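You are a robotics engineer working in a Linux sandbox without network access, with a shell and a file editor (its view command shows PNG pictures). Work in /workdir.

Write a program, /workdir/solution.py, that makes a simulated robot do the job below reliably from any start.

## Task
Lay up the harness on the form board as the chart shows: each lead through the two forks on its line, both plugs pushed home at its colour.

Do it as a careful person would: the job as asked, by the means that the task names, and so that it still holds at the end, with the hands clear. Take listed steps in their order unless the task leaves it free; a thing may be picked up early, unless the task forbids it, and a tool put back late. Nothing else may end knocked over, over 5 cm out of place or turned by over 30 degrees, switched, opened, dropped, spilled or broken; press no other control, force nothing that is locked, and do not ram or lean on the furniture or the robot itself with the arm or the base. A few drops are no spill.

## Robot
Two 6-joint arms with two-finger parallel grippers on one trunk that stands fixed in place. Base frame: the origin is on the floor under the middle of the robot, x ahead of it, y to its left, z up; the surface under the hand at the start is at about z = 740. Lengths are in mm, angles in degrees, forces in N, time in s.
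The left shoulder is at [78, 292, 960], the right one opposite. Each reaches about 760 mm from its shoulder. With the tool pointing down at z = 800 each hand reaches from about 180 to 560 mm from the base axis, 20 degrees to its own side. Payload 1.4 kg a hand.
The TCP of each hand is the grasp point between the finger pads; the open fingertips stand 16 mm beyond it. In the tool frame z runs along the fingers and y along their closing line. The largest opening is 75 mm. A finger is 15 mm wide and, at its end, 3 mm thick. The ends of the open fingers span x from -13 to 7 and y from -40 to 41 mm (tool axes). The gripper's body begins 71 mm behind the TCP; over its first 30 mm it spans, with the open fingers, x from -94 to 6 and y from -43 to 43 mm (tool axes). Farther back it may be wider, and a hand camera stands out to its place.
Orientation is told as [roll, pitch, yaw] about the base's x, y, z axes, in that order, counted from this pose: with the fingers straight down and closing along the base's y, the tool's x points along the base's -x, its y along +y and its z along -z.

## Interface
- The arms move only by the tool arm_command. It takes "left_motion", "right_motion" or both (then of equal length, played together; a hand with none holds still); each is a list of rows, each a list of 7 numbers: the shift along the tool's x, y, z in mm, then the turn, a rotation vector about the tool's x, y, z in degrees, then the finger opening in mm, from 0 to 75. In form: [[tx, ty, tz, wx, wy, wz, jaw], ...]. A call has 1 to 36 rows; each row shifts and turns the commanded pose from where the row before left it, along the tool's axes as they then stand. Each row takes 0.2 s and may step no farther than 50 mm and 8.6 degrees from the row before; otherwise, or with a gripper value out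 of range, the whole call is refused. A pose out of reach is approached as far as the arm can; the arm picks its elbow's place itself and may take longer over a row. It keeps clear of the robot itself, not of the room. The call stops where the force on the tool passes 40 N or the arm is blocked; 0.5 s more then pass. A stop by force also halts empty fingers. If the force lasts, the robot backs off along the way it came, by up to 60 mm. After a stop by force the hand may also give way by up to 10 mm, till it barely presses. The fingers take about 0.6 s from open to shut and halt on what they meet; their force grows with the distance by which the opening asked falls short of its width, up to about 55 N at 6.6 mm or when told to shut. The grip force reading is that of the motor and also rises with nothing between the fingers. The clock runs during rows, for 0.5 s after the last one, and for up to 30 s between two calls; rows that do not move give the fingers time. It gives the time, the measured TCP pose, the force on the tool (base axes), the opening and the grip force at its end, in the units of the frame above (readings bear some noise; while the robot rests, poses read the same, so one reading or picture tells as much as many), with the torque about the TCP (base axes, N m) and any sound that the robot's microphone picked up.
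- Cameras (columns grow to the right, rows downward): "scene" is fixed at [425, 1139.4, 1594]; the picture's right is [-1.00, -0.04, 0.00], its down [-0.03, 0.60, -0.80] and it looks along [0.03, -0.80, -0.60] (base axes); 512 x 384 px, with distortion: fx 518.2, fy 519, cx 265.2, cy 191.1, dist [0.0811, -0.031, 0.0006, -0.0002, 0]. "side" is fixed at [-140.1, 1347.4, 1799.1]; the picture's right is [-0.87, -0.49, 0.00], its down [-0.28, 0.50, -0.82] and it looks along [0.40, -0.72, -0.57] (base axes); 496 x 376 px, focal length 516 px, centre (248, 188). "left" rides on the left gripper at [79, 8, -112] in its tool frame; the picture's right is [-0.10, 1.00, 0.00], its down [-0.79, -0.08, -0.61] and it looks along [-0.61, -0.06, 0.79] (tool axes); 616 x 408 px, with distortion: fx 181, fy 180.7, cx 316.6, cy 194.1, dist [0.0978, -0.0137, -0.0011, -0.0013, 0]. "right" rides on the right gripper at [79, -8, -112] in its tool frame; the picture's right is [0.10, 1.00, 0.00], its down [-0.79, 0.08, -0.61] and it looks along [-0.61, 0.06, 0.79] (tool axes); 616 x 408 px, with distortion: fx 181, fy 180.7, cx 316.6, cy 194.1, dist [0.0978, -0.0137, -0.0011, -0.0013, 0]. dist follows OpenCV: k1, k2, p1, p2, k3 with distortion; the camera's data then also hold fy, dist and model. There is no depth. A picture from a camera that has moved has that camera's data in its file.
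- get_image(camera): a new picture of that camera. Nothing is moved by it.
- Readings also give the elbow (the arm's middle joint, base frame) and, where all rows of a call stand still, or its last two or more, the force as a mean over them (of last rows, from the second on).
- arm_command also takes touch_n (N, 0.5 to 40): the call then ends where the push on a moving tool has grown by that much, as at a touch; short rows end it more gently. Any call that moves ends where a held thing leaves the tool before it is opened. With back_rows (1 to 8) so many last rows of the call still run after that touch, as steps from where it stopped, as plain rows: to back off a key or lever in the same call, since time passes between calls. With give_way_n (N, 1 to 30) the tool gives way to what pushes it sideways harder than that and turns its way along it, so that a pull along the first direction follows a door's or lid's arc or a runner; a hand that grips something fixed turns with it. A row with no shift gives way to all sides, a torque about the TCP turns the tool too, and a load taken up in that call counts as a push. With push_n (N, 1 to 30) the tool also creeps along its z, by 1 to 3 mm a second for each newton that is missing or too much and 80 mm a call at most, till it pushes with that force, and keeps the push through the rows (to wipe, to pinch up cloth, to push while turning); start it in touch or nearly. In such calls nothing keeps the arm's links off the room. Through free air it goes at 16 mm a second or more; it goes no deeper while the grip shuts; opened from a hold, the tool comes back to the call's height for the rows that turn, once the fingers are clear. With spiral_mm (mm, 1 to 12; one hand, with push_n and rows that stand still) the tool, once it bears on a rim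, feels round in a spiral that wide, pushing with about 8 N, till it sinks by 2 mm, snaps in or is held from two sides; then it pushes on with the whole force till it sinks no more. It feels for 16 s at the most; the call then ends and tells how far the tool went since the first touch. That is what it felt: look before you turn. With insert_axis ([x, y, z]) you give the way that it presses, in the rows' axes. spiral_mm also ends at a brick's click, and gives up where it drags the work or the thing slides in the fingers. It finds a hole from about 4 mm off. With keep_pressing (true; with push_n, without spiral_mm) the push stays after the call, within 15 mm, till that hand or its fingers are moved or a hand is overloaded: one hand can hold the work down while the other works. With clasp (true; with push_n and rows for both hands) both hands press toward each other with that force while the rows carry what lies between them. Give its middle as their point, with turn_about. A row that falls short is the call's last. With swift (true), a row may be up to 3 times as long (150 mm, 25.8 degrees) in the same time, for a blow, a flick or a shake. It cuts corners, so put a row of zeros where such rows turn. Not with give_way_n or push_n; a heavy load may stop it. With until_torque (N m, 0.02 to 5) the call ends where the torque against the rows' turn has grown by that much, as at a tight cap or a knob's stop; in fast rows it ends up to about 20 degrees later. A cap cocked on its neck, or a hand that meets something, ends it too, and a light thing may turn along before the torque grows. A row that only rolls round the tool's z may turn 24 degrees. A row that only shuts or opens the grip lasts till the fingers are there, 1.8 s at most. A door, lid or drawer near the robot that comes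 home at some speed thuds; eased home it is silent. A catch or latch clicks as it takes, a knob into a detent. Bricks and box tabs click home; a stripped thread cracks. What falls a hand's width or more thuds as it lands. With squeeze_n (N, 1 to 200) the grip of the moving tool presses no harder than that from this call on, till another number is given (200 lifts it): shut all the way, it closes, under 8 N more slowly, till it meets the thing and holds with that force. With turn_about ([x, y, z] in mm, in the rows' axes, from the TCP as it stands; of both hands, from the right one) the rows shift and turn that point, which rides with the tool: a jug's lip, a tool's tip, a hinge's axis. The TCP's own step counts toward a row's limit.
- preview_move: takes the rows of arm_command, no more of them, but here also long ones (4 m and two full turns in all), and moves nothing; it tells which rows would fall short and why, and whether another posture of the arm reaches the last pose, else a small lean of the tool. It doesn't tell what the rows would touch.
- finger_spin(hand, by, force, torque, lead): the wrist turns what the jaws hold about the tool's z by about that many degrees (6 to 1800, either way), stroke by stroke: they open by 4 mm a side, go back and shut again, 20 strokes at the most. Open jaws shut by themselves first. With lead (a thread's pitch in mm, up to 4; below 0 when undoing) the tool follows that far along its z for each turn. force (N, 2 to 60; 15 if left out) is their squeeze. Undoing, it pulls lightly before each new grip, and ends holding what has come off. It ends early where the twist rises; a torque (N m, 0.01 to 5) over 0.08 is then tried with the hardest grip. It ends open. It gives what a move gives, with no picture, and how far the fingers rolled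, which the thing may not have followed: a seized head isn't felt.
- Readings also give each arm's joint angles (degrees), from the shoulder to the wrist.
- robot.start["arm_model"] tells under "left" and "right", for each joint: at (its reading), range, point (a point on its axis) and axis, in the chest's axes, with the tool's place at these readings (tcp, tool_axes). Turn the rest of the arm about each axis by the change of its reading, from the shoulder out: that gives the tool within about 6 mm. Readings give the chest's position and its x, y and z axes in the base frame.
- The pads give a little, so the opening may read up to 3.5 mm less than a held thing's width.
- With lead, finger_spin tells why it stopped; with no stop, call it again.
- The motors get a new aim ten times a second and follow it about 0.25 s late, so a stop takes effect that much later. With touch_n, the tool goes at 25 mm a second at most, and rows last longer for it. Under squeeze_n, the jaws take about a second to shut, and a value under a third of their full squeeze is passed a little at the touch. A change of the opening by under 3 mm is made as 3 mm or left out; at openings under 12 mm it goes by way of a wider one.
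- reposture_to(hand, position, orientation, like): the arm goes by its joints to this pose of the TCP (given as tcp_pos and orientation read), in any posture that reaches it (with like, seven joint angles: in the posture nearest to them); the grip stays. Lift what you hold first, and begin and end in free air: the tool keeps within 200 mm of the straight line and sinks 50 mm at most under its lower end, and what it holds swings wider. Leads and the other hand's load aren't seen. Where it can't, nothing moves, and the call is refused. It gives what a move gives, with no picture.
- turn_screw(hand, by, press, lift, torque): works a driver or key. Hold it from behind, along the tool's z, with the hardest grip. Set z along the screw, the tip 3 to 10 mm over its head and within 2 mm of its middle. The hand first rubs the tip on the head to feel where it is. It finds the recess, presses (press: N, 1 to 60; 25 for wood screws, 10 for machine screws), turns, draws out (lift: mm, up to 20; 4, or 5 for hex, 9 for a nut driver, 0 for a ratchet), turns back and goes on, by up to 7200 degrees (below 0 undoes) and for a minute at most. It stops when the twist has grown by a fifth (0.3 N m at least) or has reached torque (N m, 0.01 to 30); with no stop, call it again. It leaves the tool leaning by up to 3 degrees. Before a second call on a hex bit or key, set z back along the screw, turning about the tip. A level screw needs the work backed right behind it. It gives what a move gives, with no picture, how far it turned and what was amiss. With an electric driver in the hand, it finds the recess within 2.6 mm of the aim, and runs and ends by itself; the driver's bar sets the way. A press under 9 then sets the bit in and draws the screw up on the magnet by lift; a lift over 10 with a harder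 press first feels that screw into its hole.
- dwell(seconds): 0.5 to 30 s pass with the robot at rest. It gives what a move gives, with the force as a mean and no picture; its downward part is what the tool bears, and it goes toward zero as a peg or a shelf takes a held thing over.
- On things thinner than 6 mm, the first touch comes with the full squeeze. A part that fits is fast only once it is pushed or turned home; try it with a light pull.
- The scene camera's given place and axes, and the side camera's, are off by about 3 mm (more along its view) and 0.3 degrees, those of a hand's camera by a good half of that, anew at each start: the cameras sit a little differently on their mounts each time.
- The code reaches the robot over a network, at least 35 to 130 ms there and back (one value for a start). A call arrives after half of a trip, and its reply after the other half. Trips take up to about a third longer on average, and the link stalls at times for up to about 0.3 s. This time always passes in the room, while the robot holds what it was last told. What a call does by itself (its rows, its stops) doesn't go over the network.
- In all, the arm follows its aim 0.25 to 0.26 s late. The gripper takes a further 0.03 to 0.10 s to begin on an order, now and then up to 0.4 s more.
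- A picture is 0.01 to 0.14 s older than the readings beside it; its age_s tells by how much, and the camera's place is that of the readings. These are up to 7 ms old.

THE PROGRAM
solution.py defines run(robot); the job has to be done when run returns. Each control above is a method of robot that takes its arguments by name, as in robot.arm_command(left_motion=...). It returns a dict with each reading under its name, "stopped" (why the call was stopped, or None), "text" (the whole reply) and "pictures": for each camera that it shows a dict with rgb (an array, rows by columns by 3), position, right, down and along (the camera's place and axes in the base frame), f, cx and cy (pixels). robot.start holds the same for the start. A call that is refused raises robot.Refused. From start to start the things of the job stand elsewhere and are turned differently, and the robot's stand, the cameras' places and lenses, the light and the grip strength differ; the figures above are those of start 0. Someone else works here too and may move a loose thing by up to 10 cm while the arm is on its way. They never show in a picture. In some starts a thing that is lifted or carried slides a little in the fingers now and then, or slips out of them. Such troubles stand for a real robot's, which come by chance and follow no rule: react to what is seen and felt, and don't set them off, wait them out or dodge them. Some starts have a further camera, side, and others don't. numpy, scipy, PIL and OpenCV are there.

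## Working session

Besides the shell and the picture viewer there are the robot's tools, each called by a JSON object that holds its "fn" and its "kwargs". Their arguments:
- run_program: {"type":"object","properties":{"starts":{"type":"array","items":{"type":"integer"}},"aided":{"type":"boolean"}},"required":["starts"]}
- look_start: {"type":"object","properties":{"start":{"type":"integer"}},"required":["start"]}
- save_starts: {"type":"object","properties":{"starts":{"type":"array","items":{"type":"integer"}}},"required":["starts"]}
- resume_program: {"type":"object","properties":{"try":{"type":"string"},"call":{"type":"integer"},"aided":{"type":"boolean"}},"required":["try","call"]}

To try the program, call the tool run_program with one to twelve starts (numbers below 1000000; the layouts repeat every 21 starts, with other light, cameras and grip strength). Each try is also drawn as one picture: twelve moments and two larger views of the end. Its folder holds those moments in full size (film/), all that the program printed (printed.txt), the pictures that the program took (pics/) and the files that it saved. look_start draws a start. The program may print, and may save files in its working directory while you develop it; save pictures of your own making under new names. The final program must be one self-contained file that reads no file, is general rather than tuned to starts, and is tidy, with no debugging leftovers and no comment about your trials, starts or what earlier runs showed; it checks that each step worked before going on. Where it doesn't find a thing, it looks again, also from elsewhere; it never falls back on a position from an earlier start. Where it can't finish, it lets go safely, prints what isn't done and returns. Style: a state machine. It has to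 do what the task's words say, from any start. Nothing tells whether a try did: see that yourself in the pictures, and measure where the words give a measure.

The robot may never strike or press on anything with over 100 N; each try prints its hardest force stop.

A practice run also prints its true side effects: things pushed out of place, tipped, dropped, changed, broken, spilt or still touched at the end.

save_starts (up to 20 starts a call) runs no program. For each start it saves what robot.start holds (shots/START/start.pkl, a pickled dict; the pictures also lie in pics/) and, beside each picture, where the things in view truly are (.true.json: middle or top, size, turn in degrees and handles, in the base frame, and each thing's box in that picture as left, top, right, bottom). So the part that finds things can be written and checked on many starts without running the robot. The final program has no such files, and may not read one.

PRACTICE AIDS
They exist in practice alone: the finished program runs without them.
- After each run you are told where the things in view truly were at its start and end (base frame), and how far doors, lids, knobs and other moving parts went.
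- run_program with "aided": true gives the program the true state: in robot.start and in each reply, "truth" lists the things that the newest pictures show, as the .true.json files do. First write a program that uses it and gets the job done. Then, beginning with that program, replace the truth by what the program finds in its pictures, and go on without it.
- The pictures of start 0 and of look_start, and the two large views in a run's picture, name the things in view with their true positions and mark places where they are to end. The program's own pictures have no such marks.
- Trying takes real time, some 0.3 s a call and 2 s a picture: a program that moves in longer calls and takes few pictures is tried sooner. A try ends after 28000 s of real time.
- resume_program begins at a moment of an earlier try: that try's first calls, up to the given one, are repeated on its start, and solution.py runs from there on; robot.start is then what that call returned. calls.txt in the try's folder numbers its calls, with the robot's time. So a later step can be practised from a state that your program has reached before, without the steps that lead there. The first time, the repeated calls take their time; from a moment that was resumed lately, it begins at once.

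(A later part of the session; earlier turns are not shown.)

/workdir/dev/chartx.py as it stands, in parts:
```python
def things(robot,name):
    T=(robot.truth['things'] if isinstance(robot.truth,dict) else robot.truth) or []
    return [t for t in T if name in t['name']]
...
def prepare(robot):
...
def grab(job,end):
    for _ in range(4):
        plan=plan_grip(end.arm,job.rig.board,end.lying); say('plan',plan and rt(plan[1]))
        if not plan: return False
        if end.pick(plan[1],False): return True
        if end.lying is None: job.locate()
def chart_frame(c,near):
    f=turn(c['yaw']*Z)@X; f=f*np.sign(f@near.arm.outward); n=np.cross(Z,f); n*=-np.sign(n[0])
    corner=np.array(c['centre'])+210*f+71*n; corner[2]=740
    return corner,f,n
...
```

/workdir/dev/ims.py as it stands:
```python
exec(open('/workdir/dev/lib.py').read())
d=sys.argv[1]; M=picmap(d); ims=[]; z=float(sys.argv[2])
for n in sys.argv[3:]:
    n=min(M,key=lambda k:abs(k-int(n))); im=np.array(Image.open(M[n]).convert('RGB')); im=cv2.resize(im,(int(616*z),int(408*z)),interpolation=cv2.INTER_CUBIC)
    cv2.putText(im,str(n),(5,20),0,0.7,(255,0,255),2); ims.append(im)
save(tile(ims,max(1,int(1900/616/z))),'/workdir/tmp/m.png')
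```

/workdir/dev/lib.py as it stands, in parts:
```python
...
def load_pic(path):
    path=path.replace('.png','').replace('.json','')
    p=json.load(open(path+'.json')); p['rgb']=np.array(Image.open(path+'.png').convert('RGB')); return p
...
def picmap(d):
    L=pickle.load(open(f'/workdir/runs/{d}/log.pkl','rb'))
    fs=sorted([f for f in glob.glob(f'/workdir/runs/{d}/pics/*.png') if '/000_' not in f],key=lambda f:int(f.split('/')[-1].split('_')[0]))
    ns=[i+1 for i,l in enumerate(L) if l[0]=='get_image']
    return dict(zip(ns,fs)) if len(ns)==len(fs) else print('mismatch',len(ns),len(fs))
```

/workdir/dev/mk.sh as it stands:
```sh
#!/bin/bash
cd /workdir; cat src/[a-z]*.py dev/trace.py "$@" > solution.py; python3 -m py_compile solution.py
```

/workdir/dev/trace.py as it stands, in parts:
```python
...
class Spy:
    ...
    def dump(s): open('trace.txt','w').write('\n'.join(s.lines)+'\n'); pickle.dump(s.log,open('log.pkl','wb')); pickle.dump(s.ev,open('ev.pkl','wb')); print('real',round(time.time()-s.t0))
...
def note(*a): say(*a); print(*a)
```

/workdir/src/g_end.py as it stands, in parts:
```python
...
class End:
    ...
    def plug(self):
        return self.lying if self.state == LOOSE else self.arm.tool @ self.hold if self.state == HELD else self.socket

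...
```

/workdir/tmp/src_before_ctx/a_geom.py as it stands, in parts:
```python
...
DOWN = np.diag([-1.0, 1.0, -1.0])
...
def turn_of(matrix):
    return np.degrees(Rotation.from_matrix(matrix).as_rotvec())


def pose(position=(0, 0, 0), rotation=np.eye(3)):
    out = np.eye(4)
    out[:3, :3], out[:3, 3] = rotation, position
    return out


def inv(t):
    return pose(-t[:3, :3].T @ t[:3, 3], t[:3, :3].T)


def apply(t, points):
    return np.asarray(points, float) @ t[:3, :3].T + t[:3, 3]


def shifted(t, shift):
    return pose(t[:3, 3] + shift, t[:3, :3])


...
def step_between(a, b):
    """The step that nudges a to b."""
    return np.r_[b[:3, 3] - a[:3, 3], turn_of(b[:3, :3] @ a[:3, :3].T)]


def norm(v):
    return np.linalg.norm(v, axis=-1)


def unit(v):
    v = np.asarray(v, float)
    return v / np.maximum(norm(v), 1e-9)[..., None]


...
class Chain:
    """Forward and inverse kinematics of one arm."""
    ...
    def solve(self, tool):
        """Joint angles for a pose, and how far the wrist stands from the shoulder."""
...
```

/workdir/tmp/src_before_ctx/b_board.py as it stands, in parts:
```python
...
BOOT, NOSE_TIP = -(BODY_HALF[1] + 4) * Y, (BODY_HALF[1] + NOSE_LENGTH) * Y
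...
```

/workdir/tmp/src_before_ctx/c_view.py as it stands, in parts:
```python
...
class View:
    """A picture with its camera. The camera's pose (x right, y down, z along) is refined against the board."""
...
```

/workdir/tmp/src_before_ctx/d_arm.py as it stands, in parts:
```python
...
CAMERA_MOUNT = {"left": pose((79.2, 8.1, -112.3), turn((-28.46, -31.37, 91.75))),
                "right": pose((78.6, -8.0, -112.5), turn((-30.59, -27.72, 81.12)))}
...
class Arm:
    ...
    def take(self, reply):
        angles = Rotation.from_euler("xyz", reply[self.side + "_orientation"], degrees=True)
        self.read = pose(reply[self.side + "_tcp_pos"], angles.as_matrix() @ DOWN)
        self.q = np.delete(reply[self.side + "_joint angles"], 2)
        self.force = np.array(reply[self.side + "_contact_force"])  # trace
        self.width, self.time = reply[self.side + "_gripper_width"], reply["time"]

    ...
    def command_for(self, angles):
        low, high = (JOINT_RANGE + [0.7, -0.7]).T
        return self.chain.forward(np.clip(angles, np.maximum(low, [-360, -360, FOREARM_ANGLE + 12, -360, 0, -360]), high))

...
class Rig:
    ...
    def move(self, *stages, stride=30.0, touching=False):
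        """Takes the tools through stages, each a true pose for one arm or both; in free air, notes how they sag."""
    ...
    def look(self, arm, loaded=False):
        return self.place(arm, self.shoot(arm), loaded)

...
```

```bash
cd /workdir; cat dev/lib.py | head -50; cat > dev/rel.py <<'E'
exec(open('/workdir/dev/lib.py').read())
d=sys.argv[1]; a,b=int(sys.argv[2]),int(sys.argv[3])
L=pickle.load(open(f'/workdir/runs/{d}/log.pkl','rb'))
for n,tag,col,i,cam,tool,p,s,t,board in pickle.load(open(f'/workdir/runs/{d}/ev.pkl','rb')):
    if a<=n<=b:
        side=('left','right')[i]; k=n-1
        while 'time' not in L[k][2]: k-=1
        r=L[k][2]; read=pose(r[side+'_tcp_pos'],Rotation.from_euler('xyz',r[side+'_orientation'],degrees=True).as_matrix()@DOWN)
        print(n,tag,'boot in tool',apply(inv(tool)@p,BOOT),'tool',tool[:3,3],'step',step_between(read,tool),'plug',p[:3,3],t and t['centre'], 'board',board[:3,3])
E
python3 dev/rel.py 044_start39 225 280; grep -v " ~ " runs/027_start18/trace.txt | grep " bB" | head -8 | cut -c1-200
```

```text
import glob,pickle,json,sys
from PIL import Image
for f in sorted(glob.glob('/workdir/src/*.py')): exec(compile(open(f).read(),f,'exec'))
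np.set_printoptions(precision=2,suppress=True,linewidth=190)
def trace(*a): pass
def load_pic(path):
    path=path.replace('.png','').replace('.json','')
    p=json.load(open(path+'.json')); p['rgb']=np.array(Image.open(path+'.png').convert('RGB')); return p
def save(img,name): Image.fromarray(img).save(name)
def crop_overlay(v,pts,centre,half=40,z=6,more=()):
    c=np.round(centre).astype(int); im=cv2.copyMakeBorder(v.raw.astype(np.uint8),200,200,200,200,cv2.BORDER_CONSTANT)
    c=np.clip(c,-100,700)
    im=cv2.resize(im[c[1]+200-half:c[1]+200+half,c[0]+200-half:c[0]+200+half],None,fx=z,fy=z,interpolation=cv2.INTER_CUBIC)
    for P,col in ((pts,(255,0,255)),(more,(0,255,255))):
        for p in P: cv2.circle(im,tuple(int(x*16) for x in (p-c+half+.5)*z-.5),24,col,-1,cv2.LINE_AA,4)
    return im
def tile(ims,cols):
    ims=list(ims)+[np.zeros_like(ims[0])]*(-len(ims)%cols)
    return np.vstack([np.hstack(ims[k:k+cols]) for k in range(0,len(ims),cols)])
def picmap(d):
    L=pickle.load(open(f'/workdir/runs/{d}/log.pkl','rb'))
    fs=sorted([f for f in glob.glob(f'/workdir/runs/{d}/pics/*.png') if '/000_' not in f],key=lambda f:int(f.split('/')[-1].split('_')[0]))
    ns=[i+1 for i,l in enumerate(L) if l[0]=='get_image']
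    return dict(zip(ns,fs)) if len(ns)==len(fs) else print('mismatch',len(ns),len(fs))
235 sight boot in tool [ 33.62 -19.05  47.49] tool [ 598.72 -552.83  789.44] step [-21.18  34.27 -45.96   3.82  11.38  -1.05] plug [ 624.52 -606.41  747.9 ] [630.0, -614.0, 747.0] board [524.22 -96.27 752.  ]
240 sight boot in tool [-3.13 34.52 40.21] tool [ 632.04 -581.25  791.97] step [ -6.46  26.55 -22.13   4.4    4.61  -1.83] plug [ 616.   -600.68  741.2 ] [630.0, -614.0, 747.0] board [524.22 -96.27 752.  ]
246 shut boot in tool [14.08  0.37 11.07] tool [ 624.55 -576.7   754.15] step [ -6.85  27.6  -25.35   4.25   6.23  -1.29] plug [ 624.89 -610.28  747.49] [634.0, -615.0, 748.0] board [524.22 -96.27 752.  ]
250 sight boot in tool [25.77 -8.96 17.8 ] tool [ 615.24 -564.24  761.86] step [ -6.66  31.06 -25.94   2.77   8.    -1.26] plug [ 628.57 -607.78  748.75] [637.0, -616.0, 747.0] board [524.22 -96.27 752.  ]
257 shut boot in tool [ 13.3  -14.24  11.42] tool [ 616.83 -579.77  755.09] step [-16.87  39.63 -25.41   2.86   7.88  -0.89] plug [ 633.05 -611.06  750.82] [640.0, -618.0, 747.0] board [524.22 -96.27 752.  ]
262 sight boot in tool [  9.04 -19.51  19.44] tool [ 620.4  -580.03  757.85] step [ -7.2   27.87 -26.75   3.28   7.06  -1.55] plug [ 644.35 -609.27  747.64] [650.0, -618.0, 747.0] board [524.22 -96.27 752.  ]
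269 shut boot in tool [ 9.    0.03 10.67] tool [ 641.16 -588.59  748.94] step [ -6.94  27.41 -28.36   3.74   6.87  -1.51] plug [ 644.9  -617.2   742.24] [658.0, -625.0, 766.0] board [524.22 -96.27 752.  ]
277 sight boot in tool [ 11.78 -17.26  72.16] tool [629.6  -33.1  820.31] step [ -7.4  -11.   -22.79  -4.74   6.02  -1.3 ] plug [644.5   -5.2  747.27] [653.0, -8.0, 747.0] board [524.22 -96.27 752.  ]
179 found bB [ 629.9 -613.   747.5] -180.0
179 plan bB True (44, '-15/10')
183 sight bB (56, 58) 0.93  err [2.1 1.  3.8] y1 p0 2.0
185 sight bB (46, 50) 0.90  err [ 4.2 -0.3  6.5] y2 p0 2.1
188 low bB [ 63.9 -14.5 -11. ]
194 shut bB (19, 23) 0.00 boot [ 0.9 -0.1 18.3] [  1.1 -11.   -0.4] w 0.0 err [-70.4  28.9   1. ] y2 p0 [ 3.5 -0.5  1.8]
196 plan bB True (48, '-20/10')
198 sight bB (69, 71) 0.93  err [-1.4  0.8  3.7] y0 p0 0.7
```

```bash
cd /workdir; cat > dev/rel2.py <<'E'
exec(open('/workdir/dev/lib.py').read())
d=sys.argv[1]; a,b=int(sys.argv[2]),int(sys.argv[3]); M=picmap(d)
L=pickle.load(open(f'/workdir/runs/{d}/log.pkl','rb'))
for n in M:
    if a<=n<=b and L[n-1][1]['camera']=='right':
        p=load_pic(M[n]); v=View(p); r=v.camera@inv(CAMERA_MOUNT['right']); print(n,r[:3,3],Rotation.from_matrix(r[:3,:3]@DOWN).as_euler('xyz',degrees=True),p.get('age_s'))
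print(L[232][2]['text']); print(np.array(L[232][1]['right_motion']))
print(L[235][2]['text'])
E
python3 dev/rel2.py 044_start39 225 270; grep "tips\|board" runs/044_start39/trace.txt
```

```text
226 [ 405.43 -299.66  934.75] [-7.8  -2.95 90.41] 0.046
232 [ 404.32 -332.69  933.47] [-7.35 -2.73 90.37] 0.033
234 [ 617.8  -587.12  833.35] [-26.89   0.81  84.62] 0.04
235 [ 617.06 -587.21  832.81] [-26.75   0.75  84.6 ] 0.02
240 [ 637.43 -608.45  814.27] [-30.41  10.82  85.12] 0.014
246 [ 630.81 -604.98  780.01] [-29.03  12.45  84.97] 0.031
250 [ 621.24 -595.98  788.03] [-28.     3.01  91.72] 0.018
257 [ 633.   -620.46  780.5 ] [-29.13   3.21  90.46] 0.046
261 [ 627.59 -608.68  785.93] [-27.04  11.44  88.7 ] 0.036
262 [ 627.32 -608.76  785.62] [-26.99  11.52  88.67] 0.023
269 [ 647.33 -616.63  777.73] [-28.66  13.61  88.56] 0.04
time: 291.5
left_tcp_pos: [407.0, 328.3, 931.8]
left_orientation: [-2.2, -0.3, -90.9]
left_contact_force: [0.5, 0.2, 0.4]
left_torque: [-0.02, -0.01, 0.01]
left_gripper_width: 16.0
left_grip_force: 0.1
left_joint angles: [2.4, 19.1, 0.0, 93.1, 69.9, 89.6, -88.5]
left_elbow: [165.9, 294.8, 1208.9]
right_tcp_pos: [619.9, -587.1, 835.4]
right_orientation: [-27.2, 0.9, 84.7]
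right_contact_force: [-1.8, 1.7, -0.3]
right_torque: [-0.04, -0.02, 0.03]
right_gripper_width: 16.6
right_grip_force: 0.1
right_joint angles: [-25.6, 64.4, 0.0, 44.9, 44.7, 81.6, -108.5]
right_elbow: [293.0, -412.1, 1074.1]
right joints allow a turn about the tool's z of: [20.0, 0.0]
chest position: [-0.1, -0.0, 959.9]
chest axes: [[1.0, 0.0, 0.0], [0.0, 1.0, 0.0], [0.0, 0.0, 1.0]]
stops so far: 2
[[  0.1    1.55   1.35  -0.12  -0.21   0.03  17.  ]
 [  7.09  -9.72   9.46   0.19  -0.05   0.29  17.  ]
 [ 21.24 -17.44   7.31   1.71   0.35   0.4   17.  ]
 [ 28.97 -23.03   9.23   2.34   0.66   0.41  17.  ]
 [ 28.67 -22.81  10.51   2.34   0.66   0.41  17.  ]
 [ 28.34 -22.54  11.78   2.34   0.66   0.41  17.  ]
 [ 28.01 -22.24  13.03   2.34   0.66   0.41  17.  ]
 [ 27.67 -21.9   14.26   2.33   0.66   0.41  17.  ]
 [ 27.36 -21.59  15.48   2.33   0.66   0.41  17.  ]
 [ 26.51 -19.55  16.93   1.86   0.5    0.48  17.  ]
 [ 19.76 -11.75  18.59   1.74   0.49   0.31  17.  ]
 [  6.88  -0.72  15.09   1.04   0.32   0.03  17.  ]
 [ -1.31   7.54   8.05  -0.68  -0.23   0.11  17.  ]]
time: 294.4
left_tcp_pos: [407.0, 327.8, 931.7]
left_orientation: [-2.3, -0.4, -90.9]
left_contact_force: [-0.6, -0.3, 0.0]
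left_torque: [0.01, 0.0, 0.02]
left_gripper_width: 16.0
left_grip_force: 0.0
left_joint angles: [2.5, 19.2, 0.0, 93.1, 70.0, 89.6, -88.5]
left_elbow: [166.9, 295.0, 1209.1]
right_tcp_pos: [630.8, -606.8, 807.5]
right_orientation: [-28.1, 1.6, 89.9]
right_contact_force: [0.5, -1.2, -0.6]
right_torque: [0.02, 0.02, 0.0]
right_gripper_width: 16.6
right_grip_force: 0.0
right_joint angles: [-27.7, 72.8, 0.0, 35.3, 46.0, 78.7, -115.4]
right_elbow: [301.0, -427.1, 1038.0]
right joints allow a turn about the tool's z of: [10.0, 0.0]
chest position: [-0.1, -0.0, 959.9]
chest axes: [[1.0, 0.0, 0.0], [0.0, 1.0, 0.0], [0.0, 0.0, 1.0]]
stops so far: 3
stopped in row 7 (right hand): the arm was blocked; the commanded pose is now the measured one
0 STATE  find_the_board None
0 board  0.97
0 board  0.9
8 tips  [6.9 1.4 9.2] [(363, 396), (401, 422)]
8 tips  [ 2.5 -2.4 14.8] [(244, 370), (269, 358)]
```

```bash
cd /workdir; cat > dev/qerr.py <<'E'
exec(open('/workdir/dev/lib.py').read())
d=sys.argv[1]; side=sys.argv[2]; M=picmap(d)
L=pickle.load(open(f'/workdir/runs/{d}/log.pkl','rb'))
ch=Chain((60,300 if side=='left' else -300,960),1 if side=='right' else -1)
for n,tag,col,i,cam,tool,p,s,t,board in pickle.load(open(f'/workdir/runs/{d}/ev.pkl','rb')):
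    if tag in('sight','hold','seated') and n in M and L[n-1][1]['camera']==side:
        v=View(load_pic(M[n])); read=v.camera@inv(CAMERA_MOUNT[side])
        off=np.array([530,50*round(board[1,3]/50),752])-board[:3,3]; T=shifted(tool,off)
        q=ch.solve(read)[0]; st=step_between(read,T)
        print(n,tag,'q',q.round(),'step',st.round(1),'dq',(ch.solve(T)[0]-q).round(1))
E
python3 dev/qerr.py 044_start39 right; grep "#" runs/044_start39/trace.txt
```

```text
27 sight q [ 27.   3. 141.  15.  94. -66.] step [  3.5 -18.5 -10.5  -4.9   6.   -1.1] dq [-2.8  6.2 -5.5  6.8  1.2 -2.1]
29 sight q [ 28.  14. 144.   2.  95. -62.] step [  3.8 -18.9  -9.2  -5.    5.8  -1.1] dq [-2.8  5.2 -6.   7.9  1.3 -2.1]
48 hold q [ 25.  -8. 133.  33.  94. -65.] step [  2.8 -15.4 -11.4  -4.6   6.5  -0.8] dq [-2.4  6.8 -4.9  5.7  0.9 -2. ]
51 hold q [  -1.   44.   62.   53.   85. -102.] step [ -3.5   3.7 -17.4  -1.3   7.9  -1. ] dq [  1.    9.5 -15.3  13.6   1.8   1.5]
68 hold q [ 15.  58.  66.  37.  90. -76.] step [ -3.   -8.4 -10.6  -3.5   7.2  -1.2] dq [ -0.2   8.7 -16.1  15.1   1.8   0.5]
89 seated q [ 12.  51.  68.  39.  91. -79.] step [ -3.6  -6.7 -15.1  -3.1   7.4  -1.3] dq [ -0.1   8.5 -14.2  13.6   1.9   0.7]
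138 sight q [ -18.   54.   65.   77.   99. -110.] step [ 3.4 12.1  1.6  0.2  7.1  0.3] dq [  2.2   8.8 -14.8  13.3   1.2   2.5]
140 sight q [ -19.   61.   63.   76.   97. -106.] step [ 4.4 15.2  5.1  0.2  7.3  0.8] dq [  2.6   8.9 -16.1  14.5   1.1   2.5]
151 hold q [ -22.   42.   68.   79.   94. -112.] step [ 4.3 16.3 -5.   0.9  7.5  0.3] dq [  2.8   8.5 -12.3  11.4   1.2   2.8]
154 hold q [ 18.  31.  87.  74.  78. -72.] step [  3.6 -13.5   5.4  -4.9   6.3   0.3] dq [ -0.8   7.  -10.   10.5   3.   -0.4]
160 sight q [ 25.  29. 118.  26.  87. -65.] step [  1.3 -17.9  -3.2  -5.2   6.2  -0.7] dq [-1.7  5.2 -7.4 10.   2.2 -1.2]
169 hold q [ 21.  13. 110.  50.  87. -65.] step [  1.3 -12.9  -4.1  -4.8   6.5  -0.3] dq [-1.   6.5 -7.1  8.4  2.1 -0.8]
172 hold q [  4.  24.  93.  56.  88. -76.] step [-0.9 -0.7 -4.9 -2.4  7.4 -0.3] dq [ 0.7  7.2 -9.3  9.7  1.9  1. ]
194 hold q [ 22.  39.  98.  36.  87. -71.] step [  0.7 -15.4  -1.9  -5.    6.4  -0.6] dq [-1.1  5.7 -9.4 11.5  2.3 -0.6]
212 seated q [ 19.  32.  99.  41.  88. -72.] step [ -0.7 -11.4  -5.4  -4.5   6.9  -0.5] dq [-0.6  6.5 -9.2 10.7  2.1 -0.3]
235 sight q [ -26.   64.   46.   45.   82. -109.] step [-12.6  30.7 -43.4   3.6  10.9  -0.9] dq [  2.9  12.6 -19.4  17.9   2.4   3.2]
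240 sight q [ -25.   68.   48.   33.   89. -113.] step [  0.4  23.5 -22.3   4.4   4.6  -1.9] dq [  2.    6.6 -11.5  10.8  -0.    4.4]
250 sight q [ -27.   68.   50.   36.   79. -117.] step [ -0.2  28.  -26.2   2.9   8.1  -1.3] dq [  3.1  10.  -17.8  15.7   2.5   3.8]
262 sight q [ -25.   69.   50.   32.   89. -116.] step [ -1.1  25.  -27.8   3.7   7.1  -1.5] dq [  2.4   9.9 -17.6  15.6   1.2   3.7]
277 sight q [ 25.  63.  48.  40. 100. 117.] step [ -1.1 -14.8 -23.3  -4.6   5.9  -1.3] dq [ -0.7  10.5 -19.   15.8   1.8  -0.2]
290 sight q [ 16.  61.  57.  26.  89. -90.] step [ -2.7  -8.1 -23.9  -3.3   7.6  -1.7] dq [ -0.2  10.4 -18.9  16.7   1.7   0.7]
292 sight q [ 17.  67.  52.  22.  90. -86.] step [ -3.   -7.7 -23.1  -3.3   7.3  -1.5] dq [ -0.2  11.4 -21.7  18.2   1.7   0.5]
310 hold q [ 16.  52.  63.  18.  90. -87.] step [  1.6  -2.9 -31.8  -2.7   7.8  -1.6] dq [  0.1   9.3 -15.4  14.4   1.4   0.9]
313 hold q [ 18. -13. 147.   8.  96. -76.] step [  4.7 -11.5 -23.   -3.2   7.1  -1.6] dq [-1.9  8.2 -4.7  4.1  0.6 -0.8]
319 sight q [ 15.  25. 125.  23.  87. -75.] step [-0.5 -9.5 -2.6 -4.1  6.7 -0.4] dq [-0.4  5.3 -7.7  9.9  2.3 -0.1]
321 sight q [ 13.  24. 125.  24.  88. -91.] step [-1.3 -8.7 -5.2 -3.8  7.  -0.4] dq [-0.3  5.6 -7.7  9.8  2.1 -0.1]
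332 hold q [ 10.   9. 114.  50.  87. -94.] step [-0.5 -6.8 -8.1 -3.3  7.2 -0.3] dq [-0.1  6.9 -6.8  7.6  2.   0. ]
335 hold q [-16.  22.  96.  58.  89. -95.] step [ 1.7 11.9 -8.7  0.5  7.8 -0.2] dq [ 2.5  7.2 -8.4  8.9  1.5  2.7]
354 hold q [  5.  46.  88.  43.  87. -87.] step [-2.3 -3.8 -2.9 -3.   7.4 -0.5] dq [  0.4   6.7 -11.5  12.4   2.3   0.9]
375 seated q [  1.  38.  89.  46.  88. -89.] step [-2.8  1.7 -7.8 -2.1  7.8 -0.4] dq [  1.    7.2 -10.7  11.3   2.    1.3]
389 seated q [ 12.  49.  70.  38.  91. -79.] step [ -2.2  -5.6 -13.2  -3.2   7.3  -1.1] dq [  0.    8.4 -14.4  13.9   1.9   0.6]
393 seated q [ 18.  32.  99.  41.  87. -71.] step [ -0.  -13.   -3.6  -4.6   6.7  -0.7] dq [-0.8  6.3 -9.2 10.8  2.3 -0.3]
406 sight q [-34.  71.  37.  31.  93.  63.] step [ 10.1  16.3 -22.    4.4   5.9  -1.4] dq [  2.   12.1 -22.8  18.3   1.7   3. ]
409 sight q [ -28.   69.   48.   23.   82. -118.] step [  6.   22.6 -27.2   4.1   6.3  -1.4] dq [  2.4  10.6 -19.9  16.4   1.6   3.5]
416 sight q [-36.  73.  43.  17.  91.  65.] step [ 10.3  16.5 -23.6   4.8   5.7  -1.4] dq [  2.   14.6 -28.8  21.6   1.8   3. ]
427 sight q [-38.  70.  50.  12.  83.  70.] step [ 10.6  16.6 -23.7   5.2   5.7  -1.4] dq [  2.1  10.5 -20.4  17.3   1.9   3. ]
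436 seated q [  1.  38.  89.  45.  88. -89.] step [-2.1  2.  -6.1 -2.2  7.6 -0.4] dq [  1.    7.  -10.9  11.5   2.1   1.4]
   # 64 stopped in row 8 (left hand): the arm was blocked; the commanded pose is now the measured one [] snap
   # 77 stopped in row 8 (right hand): the arm was blocked; the commanded pose is now the measured one [] snap
   # 236 stopped in row 7 (right hand): the arm was blocked; the commanded pose is now the measured one [] None
   # 267 stopped in row 3 (right hand): the arm was blocked (hand on something outside); the commanded pose is now the measured one [] None
   # 350 stopped in row 7 (left hand): the arm was blocked; the commanded pose is now the measured one [] snap
```

```bash
cd /workdir; python3 dev/ims.py 044_start39 1.5 234 235 261 262
```

```text
(no output)
```

View /workdir/tmp/m.png

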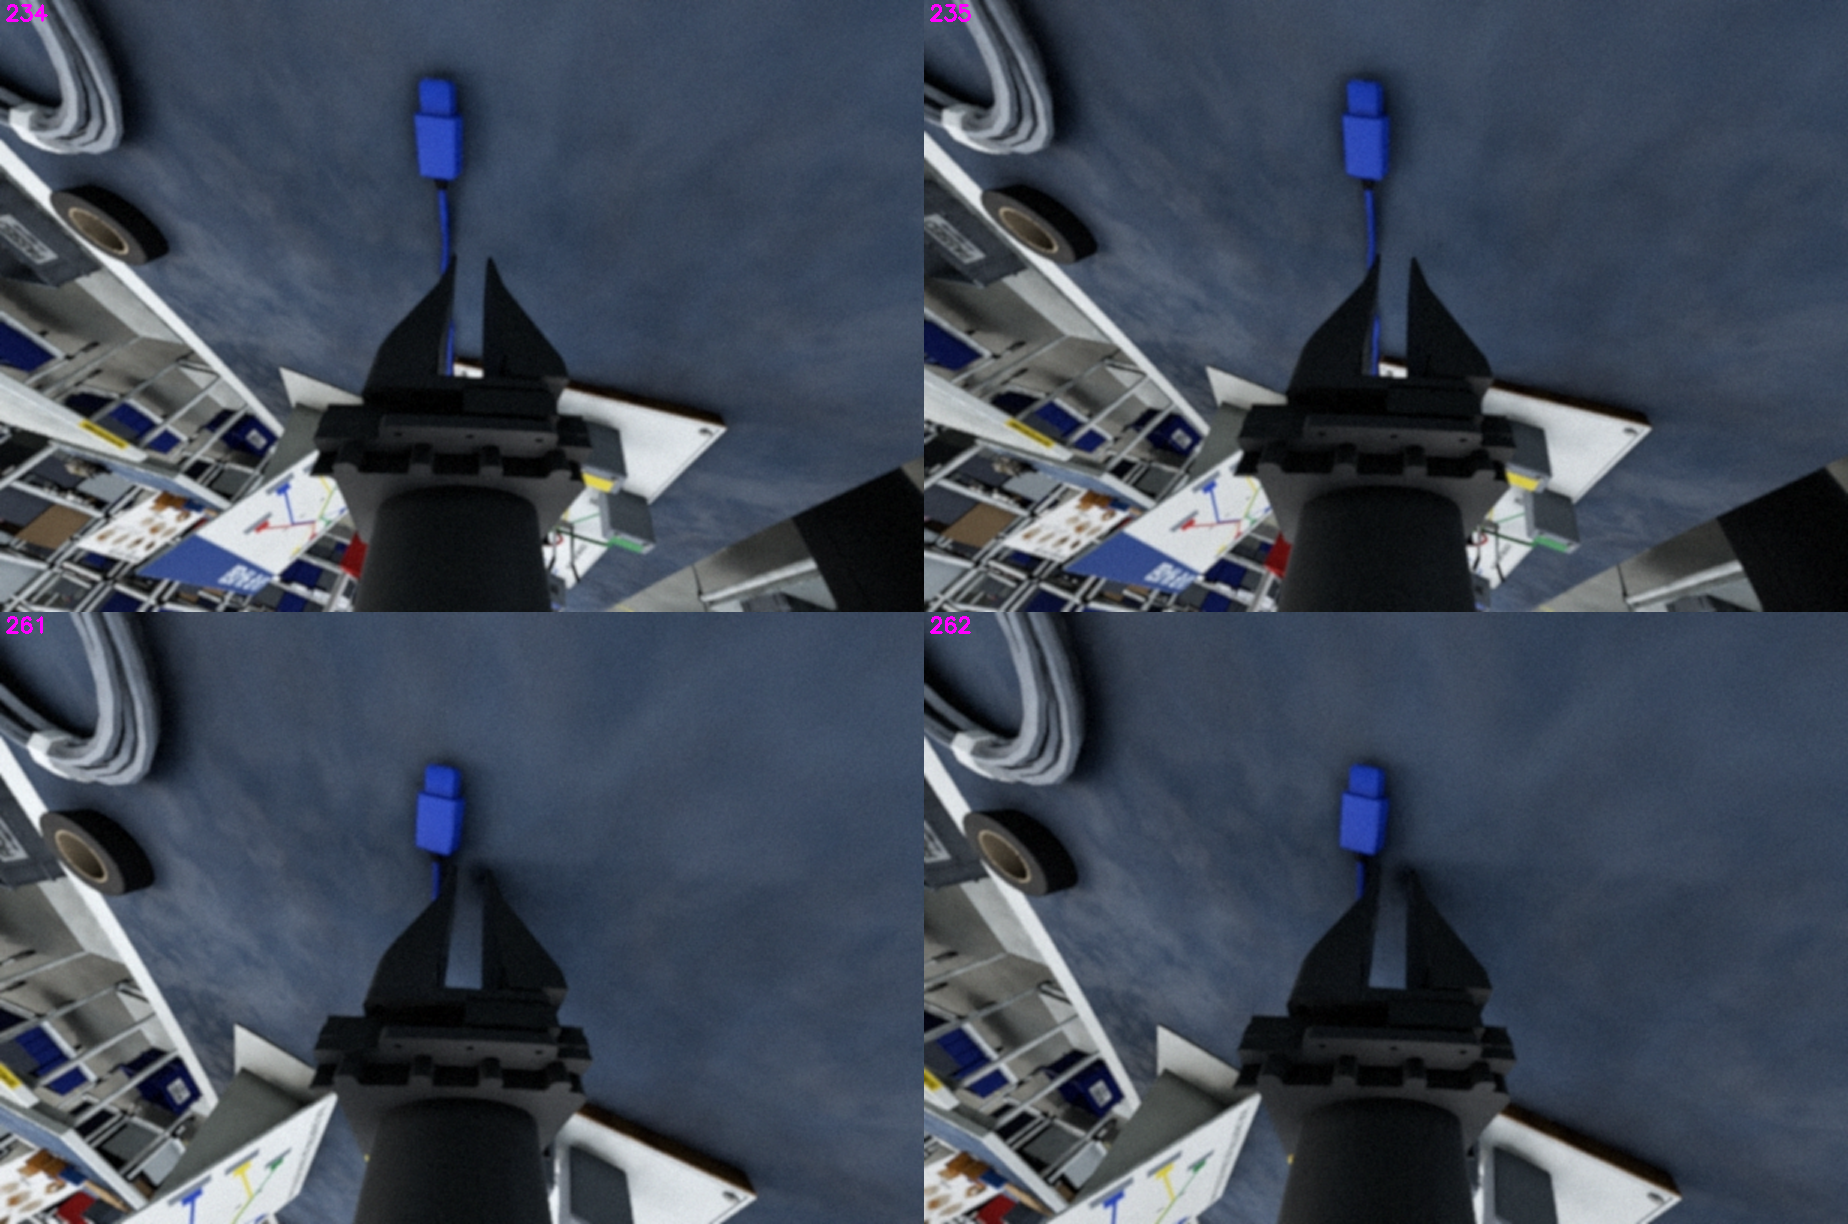

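```bash
cd /workdir; cat > dev/outl.py <<'E'
exec(open('/workdir/dev/lib.py').read())
import os
rows=[]
for d in sorted(os.listdir('/workdir/runs')):
    if d[:3] not in ('036','041','044'): continue
    L=pickle.load(open(f'/workdir/runs/{d}/log.pkl','rb')); M=picmap(d); prev=None
    if not M: continue
    for n,tag,col,i,cam,tool,p,s,t,board in pickle.load(open(f'/workdir/runs/{d}/ev.pkl','rb')):
        if tag=='sight' and n in M and t:
            side=L[n-1][1]['camera']; j=json.load(open(M[n].replace('.png','.json')))
            u,_,vt=np.linalg.svd(np.array([j['right'],j['down'],j['along']],float).T); read=pose(j['position'],u@vt)@inv(CAMERA_MOUNT[side])
            st=step_between(read,tool)
            if prev and prev[0]==side and n-prev[1]<=4:
                dd=st-prev[2]
                rows.append((norm(dd[:3]),d,n,side,read[:3,3].round(),dd.round(1)))
            prev=side,n,st
rows.sort(key=lambda r:-r[0]); print(len(rows),np.percentile([r[0] for r in rows],[50,90,97]))
for r in rows[:10]: print(*r[1:])
E
python3 dev/outl.py
```

```text
263 [1.02 3.06 4.58]
036_start13 323 right [708. -87. 766.] [ 2.9 -9.2  1.2 -1.1  1.   0.1]
036_start15 206 left [639.  14. 783.] [ 0.5 -3.9 -8.7 -0.3  0.9 -0.5]
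044_start39 409 right [ 653. -639.  817.] [-4.2  6.3 -5.2 -0.2  0.4  0. ]
036_start6 371 right [ 369. -143.  831.] [-6.6 -2.7 -3.3 -0.8  1.1 -0.1]
036_start15 202 left [644.  20. 761.] [-1.7  1.1  6.2  0.2 -1.1 -0. ]
044_start26 336 left [728. 133. 818.] [-2.2  6.   0.8 -0.7  0.9 -0.3]
044_start23 307 left [679. 490. 777.] [ 1.9 -3.8 -2.8 -0.6  0.5 -0.7]
044_start39 140 right [ 437. -494.  774.] [0.9 3.1 3.5 0.1 0.2 0.5]
036_start6 190 right [ 676. -325.  789.] [-0.7 -4.5 -0.1  0.  -0.  -0.1]
036_start15 192 right [ 620. -546.  773.] [-1.  -4.   0.7  0.1  0.  -0.3]
```

```bash
cd /workdir; cat > dev/e33.py <<'E'


def run(robot):
    robot=Spy(robot)
    try:
        job,rig,chart,near,far,f,n,corner=prepare(robot)
        board=rig.board; arm=near.arm
        if not grab(job,near): note('no pick'); return
        note('MARK',robot.n,'w',arm.width)
        def measure(tag):
            rig.look(arm); c=things(robot,'chart'); p=robot.plug(job.colour,arm.tool[:3,3])
            if not c or not p: note(tag,'unseen',c,p); return None
            k,ff,nn=chart_frame(c[0],near); d=np.array(p['centre'])-k
            note(robot.n,tag,c[0]['centre'],c[0]['yaw'],c[0]['tilt'],'plug',p['centre'],'rel',round(d@ff,1),round(d@nn,1),'w',arm.width)
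            return k,ff,nn
        measure('start')
        d=unit(f+0.15*n)
        rig.move({arm:shifted(arm.tool,6*Z)},{arm:shifted(arm.tool,6*Z+25*d)},stride=4,touching=True)
        measure('taut')
        for k in range(3):
            rig.move({arm:shifted(arm.tool,-55*d)},stride=8,touching=True)
            measure('slack')
            goal=arm.command_for(arm.chain.solve(shifted(arm.command,95*d))[0]); step=inv(arm.command)@goal
            rows=[[*step[:3,3].tolist(),*turn_of(step[:3,:3]).tolist(),0.0]]+[[0,0,0,0,0,0,0.0]]*2
            r=robot.arm_command(**{arm.side+'_motion':rows},swift=True); arm.take(r); arm.command=goal
            note(r['stopped'])
            measure('jerked')
            if r['stopped']: break
            rig.move({arm:shifted(arm.tool,14*d)},stride=4,touching=True)
            measure('taut')
        robot.get_image(camera='scene')
    finally: robot.dump()
E
bash dev/mk.sh dev/chartx.py dev/e33.py
```

```text
(no output)
```

{"fn": "run_program", "kwargs": {"starts": [11,14], "aided": true}}

```text
start 11: the program ran to its end; ended at 55 s after 49 calls; force stops 1, the hardest at 40 N; side effects: fm blue a is still touched; picture: runs/045_start11/film.png
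truly, at the start (base frame, mm): red lead middle [384.0, 182.0, 743.0]; red plug middle [415.0, 425.0, 747.0], turned -7.0 degrees; red plug middle [353.0, -62.0, 747.0], turned 173.0 degrees; blue lead middle [750.0, -56.0, 743.0]; blue plug middle [773.0, 244.0, 747.0], turned 12.0 degrees; blue plug middle [729.0, -361.0, 747.0], turned 175.0 degrees; yellow lead middle [678.0, 117.0, 743.0]; yellow plug middle [667.0, 414.0, 747.0], turned 2.0 degrees; yellow plug middle [688.0, -180.0, 747.0], turned -178.0 degrees; green lead middle [403.0, -213.0, 743.0]; green plug middle [383.0, 21.0, 747.0], turned 5.0 degrees; green plug middle [423.0, -448.0, 747.0], turned -175.0 degrees
truly, at the end (base frame, mm): red lead middle [384.0, 182.0, 743.0]; red plug middle [415.0, 425.0, 747.0], turned -7.0 degrees; red plug middle [353.0, -62.0, 747.0], turned 173.0 degrees; blue lead middle [746.0, 50.0, 744.0]; blue plug middle [768.0, 345.0, 752.0], turned -5.0 degrees; blue plug middle [727.0, -252.0, 747.0], turned 179.0 degrees; yellow lead middle [678.0, 117.0, 743.0]; yellow plug middle [667.0, 414.0, 747.0], turned 2.0 degrees; yellow plug middle [688.0, -180.0, 747.0], turned -178.0 degrees; green lead middle [403.0, -213.0, 743.0]; green plug middle [383.0, 21.0, 747.0], turned 5.0 degrees; green plug middle [423.0, -448.0, 747.0], turned -175.0 degrees; parts bin middle [875.0, 560.0, 790.0], turned -92.0 degrees; lay-up chart middle [851.0, 32.0, 830.0], turned -85.0 degrees
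MARK 34 w 7.0
35 start [854.0, -58.0, 830.0] -78.0 0 plug [800.0, 244.0, 748.0] rel 96.6 -81.0 w 7.0
37 taut [855.0, -49.0, 830.0] -79.0 0 plug [790.0, 257.0, 748.0] rel 102.8 -65.6 w 7.0
40 slack [855.0, -49.0, 830.0] -79.0 0 plug [800.0, 243.0, 750.0] rel 87.1 -72.7 w 7.0
None
42 jerked [856.0, 9.0, 830.0] -83.0 0 plug [772.0, 323.0, 749.0] rel 111.9 -25.9 w 7.0
44 taut [856.0, 9.0, 830.0] -83.0 0 plug [771.0, 323.0, 748.0] rel 112.0 -24.9 w 7.0
46 slack [856.0, 9.0, 830.0] -83.0 0 plug [790.0, 280.0, 749.0] rel 67.0 -38.5 w 7.0
stopped in row 3 (left hand): the force on the tool passed its limit at 40 N (the readings are from after the stop); the commanded pose is now the measured one
48 jerked [851.0, 32.0, 830.0] -85.0 0 plug [768.0, 345.0, 752.0] rel 109.0 -15.6 w 7.0
real 100

start 14: the program ran to its end; ended at 63 s after 60 calls; force stops 0; side effects: fm yellow b is still touched; fm yellow is still touched; picture: runs/045_start14/film.png
truly, at the start (base frame, mm): red lead middle [375.0, 175.0, 743.0]; red plug middle [388.0, 419.0, 747.0], turned -3.0 degrees; red plug middle [362.0, -70.0, 747.0], turned 177.0 degrees; blue lead middle [659.0, -89.0, 743.0]; blue plug middle [666.0, 218.0, 747.0], turned -1.0 degrees; blue plug middle [652.0, -397.0, 747.0], turned 179.0 degrees; yellow lead middle [777.0, 43.0, 743.0]; yellow plug middle [788.0, 338.0, 747.0], turned -2.0 degrees; yellow plug middle [768.0, -250.0, 748.0], turned 166.0 degrees; green lead middle [387.0, -238.0, 743.0]; green plug middle [386.0, -3.0, 747.0], turned 0.0 degrees; green plug middle [389.0, -473.0, 747.0], turned -180.0 degrees
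truly, at the end (base frame, mm): red lead middle [375.0, 175.0, 743.0]; red plug middle [388.0, 419.0, 747.0], turned -3.0 degrees; red plug middle [362.0, -70.0, 747.0], turned 177.0 degrees; blue lead middle [659.0, -89.0, 743.0]; blue plug middle [666.0, 218.0, 747.0], turned -1.0 degrees; blue plug middle [652.0, -397.0, 747.0], turned 179.0 degrees; yellow lead middle [757.0, -107.0, 744.0]; yellow plug middle [772.0, 184.0, 747.0], turned -5.0 degrees; yellow plug middle [752.0, -388.0, 748.0], turned 174.0 degrees; green lead middle [387.0, -238.0, 743.0]; green plug middle [386.0, -3.0, 747.0], turned 0.0 degrees; green plug middle [389.0, -473.0, 747.0], turned -180.0 degrees; tape roll middle [940.0, -430.0, 749.0], turned -90.0 degrees; wire coil middle [890.0, -575.0, 753.0], turned -39.0 degrees; lay-up chart middle [871.0, -57.0, 830.0], turned -99.0 degrees
MARK 34 w 6.1
35 start [895.0, 72.0, 830.0] -106.0 0 plug [786.0, -252.0, 748.0] rel 131.5 -55.5 w 6.1
37 taut [895.0, 65.0, 830.0] -105.0 0 plug [777.0, -261.0, 748.0] rel 135.4 -41.4 w 6.1
40 slack [895.0, 66.0, 830.0] -105.0 0 plug [789.0, -254.0, 772.0] rel 126.5 -51.4 w 6.1
None
43 jerked [893.0, 12.0, 830.0] -100.0 0 plug [788.0, -319.0, 778.0] rel 134.2 -25.1 w 6.1
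47 taut [893.0, 8.0, 830.0] -100.0 0 plug [764.0, -326.0, 748.0] rel 141.3 -2.0 w 6.1
49 slack [893.0, 10.0, 830.0] -100.0 0 plug [787.0, -286.0, 749.0] rel 99.9 -18.0 w 6.1
None
51 jerked [882.0, -24.0, 830.0] -100.0 0 plug [758.0, -355.0, 748.0] rel 137.5 -6.4 w 6.1
53 taut [882.0, -24.0, 830.0] -100.0 0 plug [759.0, -355.0, 748.0] rel 137.3 -7.3 w 5.9
55 slack [882.0, -24.0, 830.0] -100.0 0 plug [782.0, -315.0, 749.0] rel 93.9 -23.1 w 5.9
None
57 jerked [871.0, -57.0, 830.0] -99.0 0 plug [751.0, -385.0, 748.0] rel 132.7 -3.8 w 5.9
59 taut [871.0, -57.0, 830.0] -99.0 0 plug [752.0, -388.0, 748.0] rel 135.5 -5.2 w 5.9
real 128
```

```bash
cd /workdir; cat dev/cross3.py | head -20; echo ----; cat dev/mosaic.py; ls -d runs/029_* runs/031_* | tr '\n' ' '; ls -la runs/031_start11
```

```text
exec(open('/workdir/dev/lib.py').read())
def views(d):
    board,V=pickle.load(open(f'/workdir/runs/{d}/views.pkl','rb')); out=[]
    for raw,cam,f,c,dist,placed,doubt in V:
        v=View(dict(rgb=raw,right=cam[:3,0],down=cam[:3,1],along=cam[:3,2],position=cam[:3,3],f=f[0],fy=f[1],cx=c[0],cy=c[1],dist=dist)); v.block_gripper(); v.placed=placed; out.append(v)
    return board,out
if __name__=='__main__':
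  ims=[]
  for s in sys.argv[1:]:
    board,V=views(f'029_start{s}')
    g=plan_grid((620,810),(board[1,3]-450,board[1,3]+550),743,1.0)
    for v in V[2:]:
        im=sample(v.raw,v.project(g)).astype(np.uint8)[::-1,::-1].copy()
        cv2.putText(im,f'{s} {v.placed}',(5,20),0,0.7,(255,255,255),2); ims.append(im)
  save(cv2.resize(tile(ims,2),None,fx=0.8,fy=0.8,interpolation=cv2.INTER_AREA),'/workdir/tmp/m.png')
----
__name__='x'
exec(open('/workdir/dev/cross3.py').read())
ims=[]
for d in sys.argv[1:]:
    board,V=views(d)
    g=plan_grid((100,300),(-450,520),-9,1.0); P=apply(board,g); near=np.full(g.shape[:2],450.); im=np.zeros(g.shape,np.uint8)
    for v in V:
        px=v.project(P); far=norm(P-v.camera[:3,3]); b=v.open_at(px)&(far<near); im[b]=sample(v.raw,px[b]); near[b]=far[b]
    im=im[::-1,::-1].copy(); cv2.putText(im,d,(5,20),0,0.7,(255,255,255),2); ims.append(im)
save(cv2.resize(tile(ims,2),None,fx=0.9,fy=0.9,interpolation=cv2.INTER_AREA),'/workdir/tmp/m.png')
runs/029_start0 runs/029_start1 runs/029_start10 runs/029_start11 runs/029_start2 runs/029_start3 runs/029_start4 runs/029_start5 runs/029_start6 runs/029_start7 runs/029_start8 runs/029_start9 runs/031_start1 runs/031_start11 runs/031_start12 runs/031_start13 runs/031_start14 runs/031_start15 runs/031_start16 runs/031_start17 runs/031_start18 runs/031_start19 total 7116
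drwxr-xr-x   4 agent agent    4096 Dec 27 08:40 .
drwxr-xr-x 165 agent agent    4096 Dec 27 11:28 ..
-rw-r--r--   1 agent agent     423 Jan  1  1970 calls.txt
-rw-r--r--   1 agent agent       5 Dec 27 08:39 ev.pkl
drwxr-xr-x   2 agent agent    4096 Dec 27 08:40 film
-rw-r--r--   1 agent agent 1051779 Jan  1  1970 film.png
-rw-r--r--   1 agent agent   73128 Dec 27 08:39 log.pkl
drwxr-xr-x   2 agent agent    4096 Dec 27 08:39 pics
-rw-r--r--   1 agent agent      43 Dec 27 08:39 printed.txt
-rw-r--r--   1 agent agent   86519 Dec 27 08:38 solution.py
-rw-r--r--   1 agent agent     898 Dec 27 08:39 trace.txt
-rw-r--r--   1 agent agent 6035347 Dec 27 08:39 views.pkl
```

```bash
cd /workdir; python3 dev/mosaic.py 029_start0 029_start2 029_start3 029_start5 029_start10 029_start11 031_start13 031_start14 031_start15 031_start16 031_start17 031_start19
```

```text
(no output)
```

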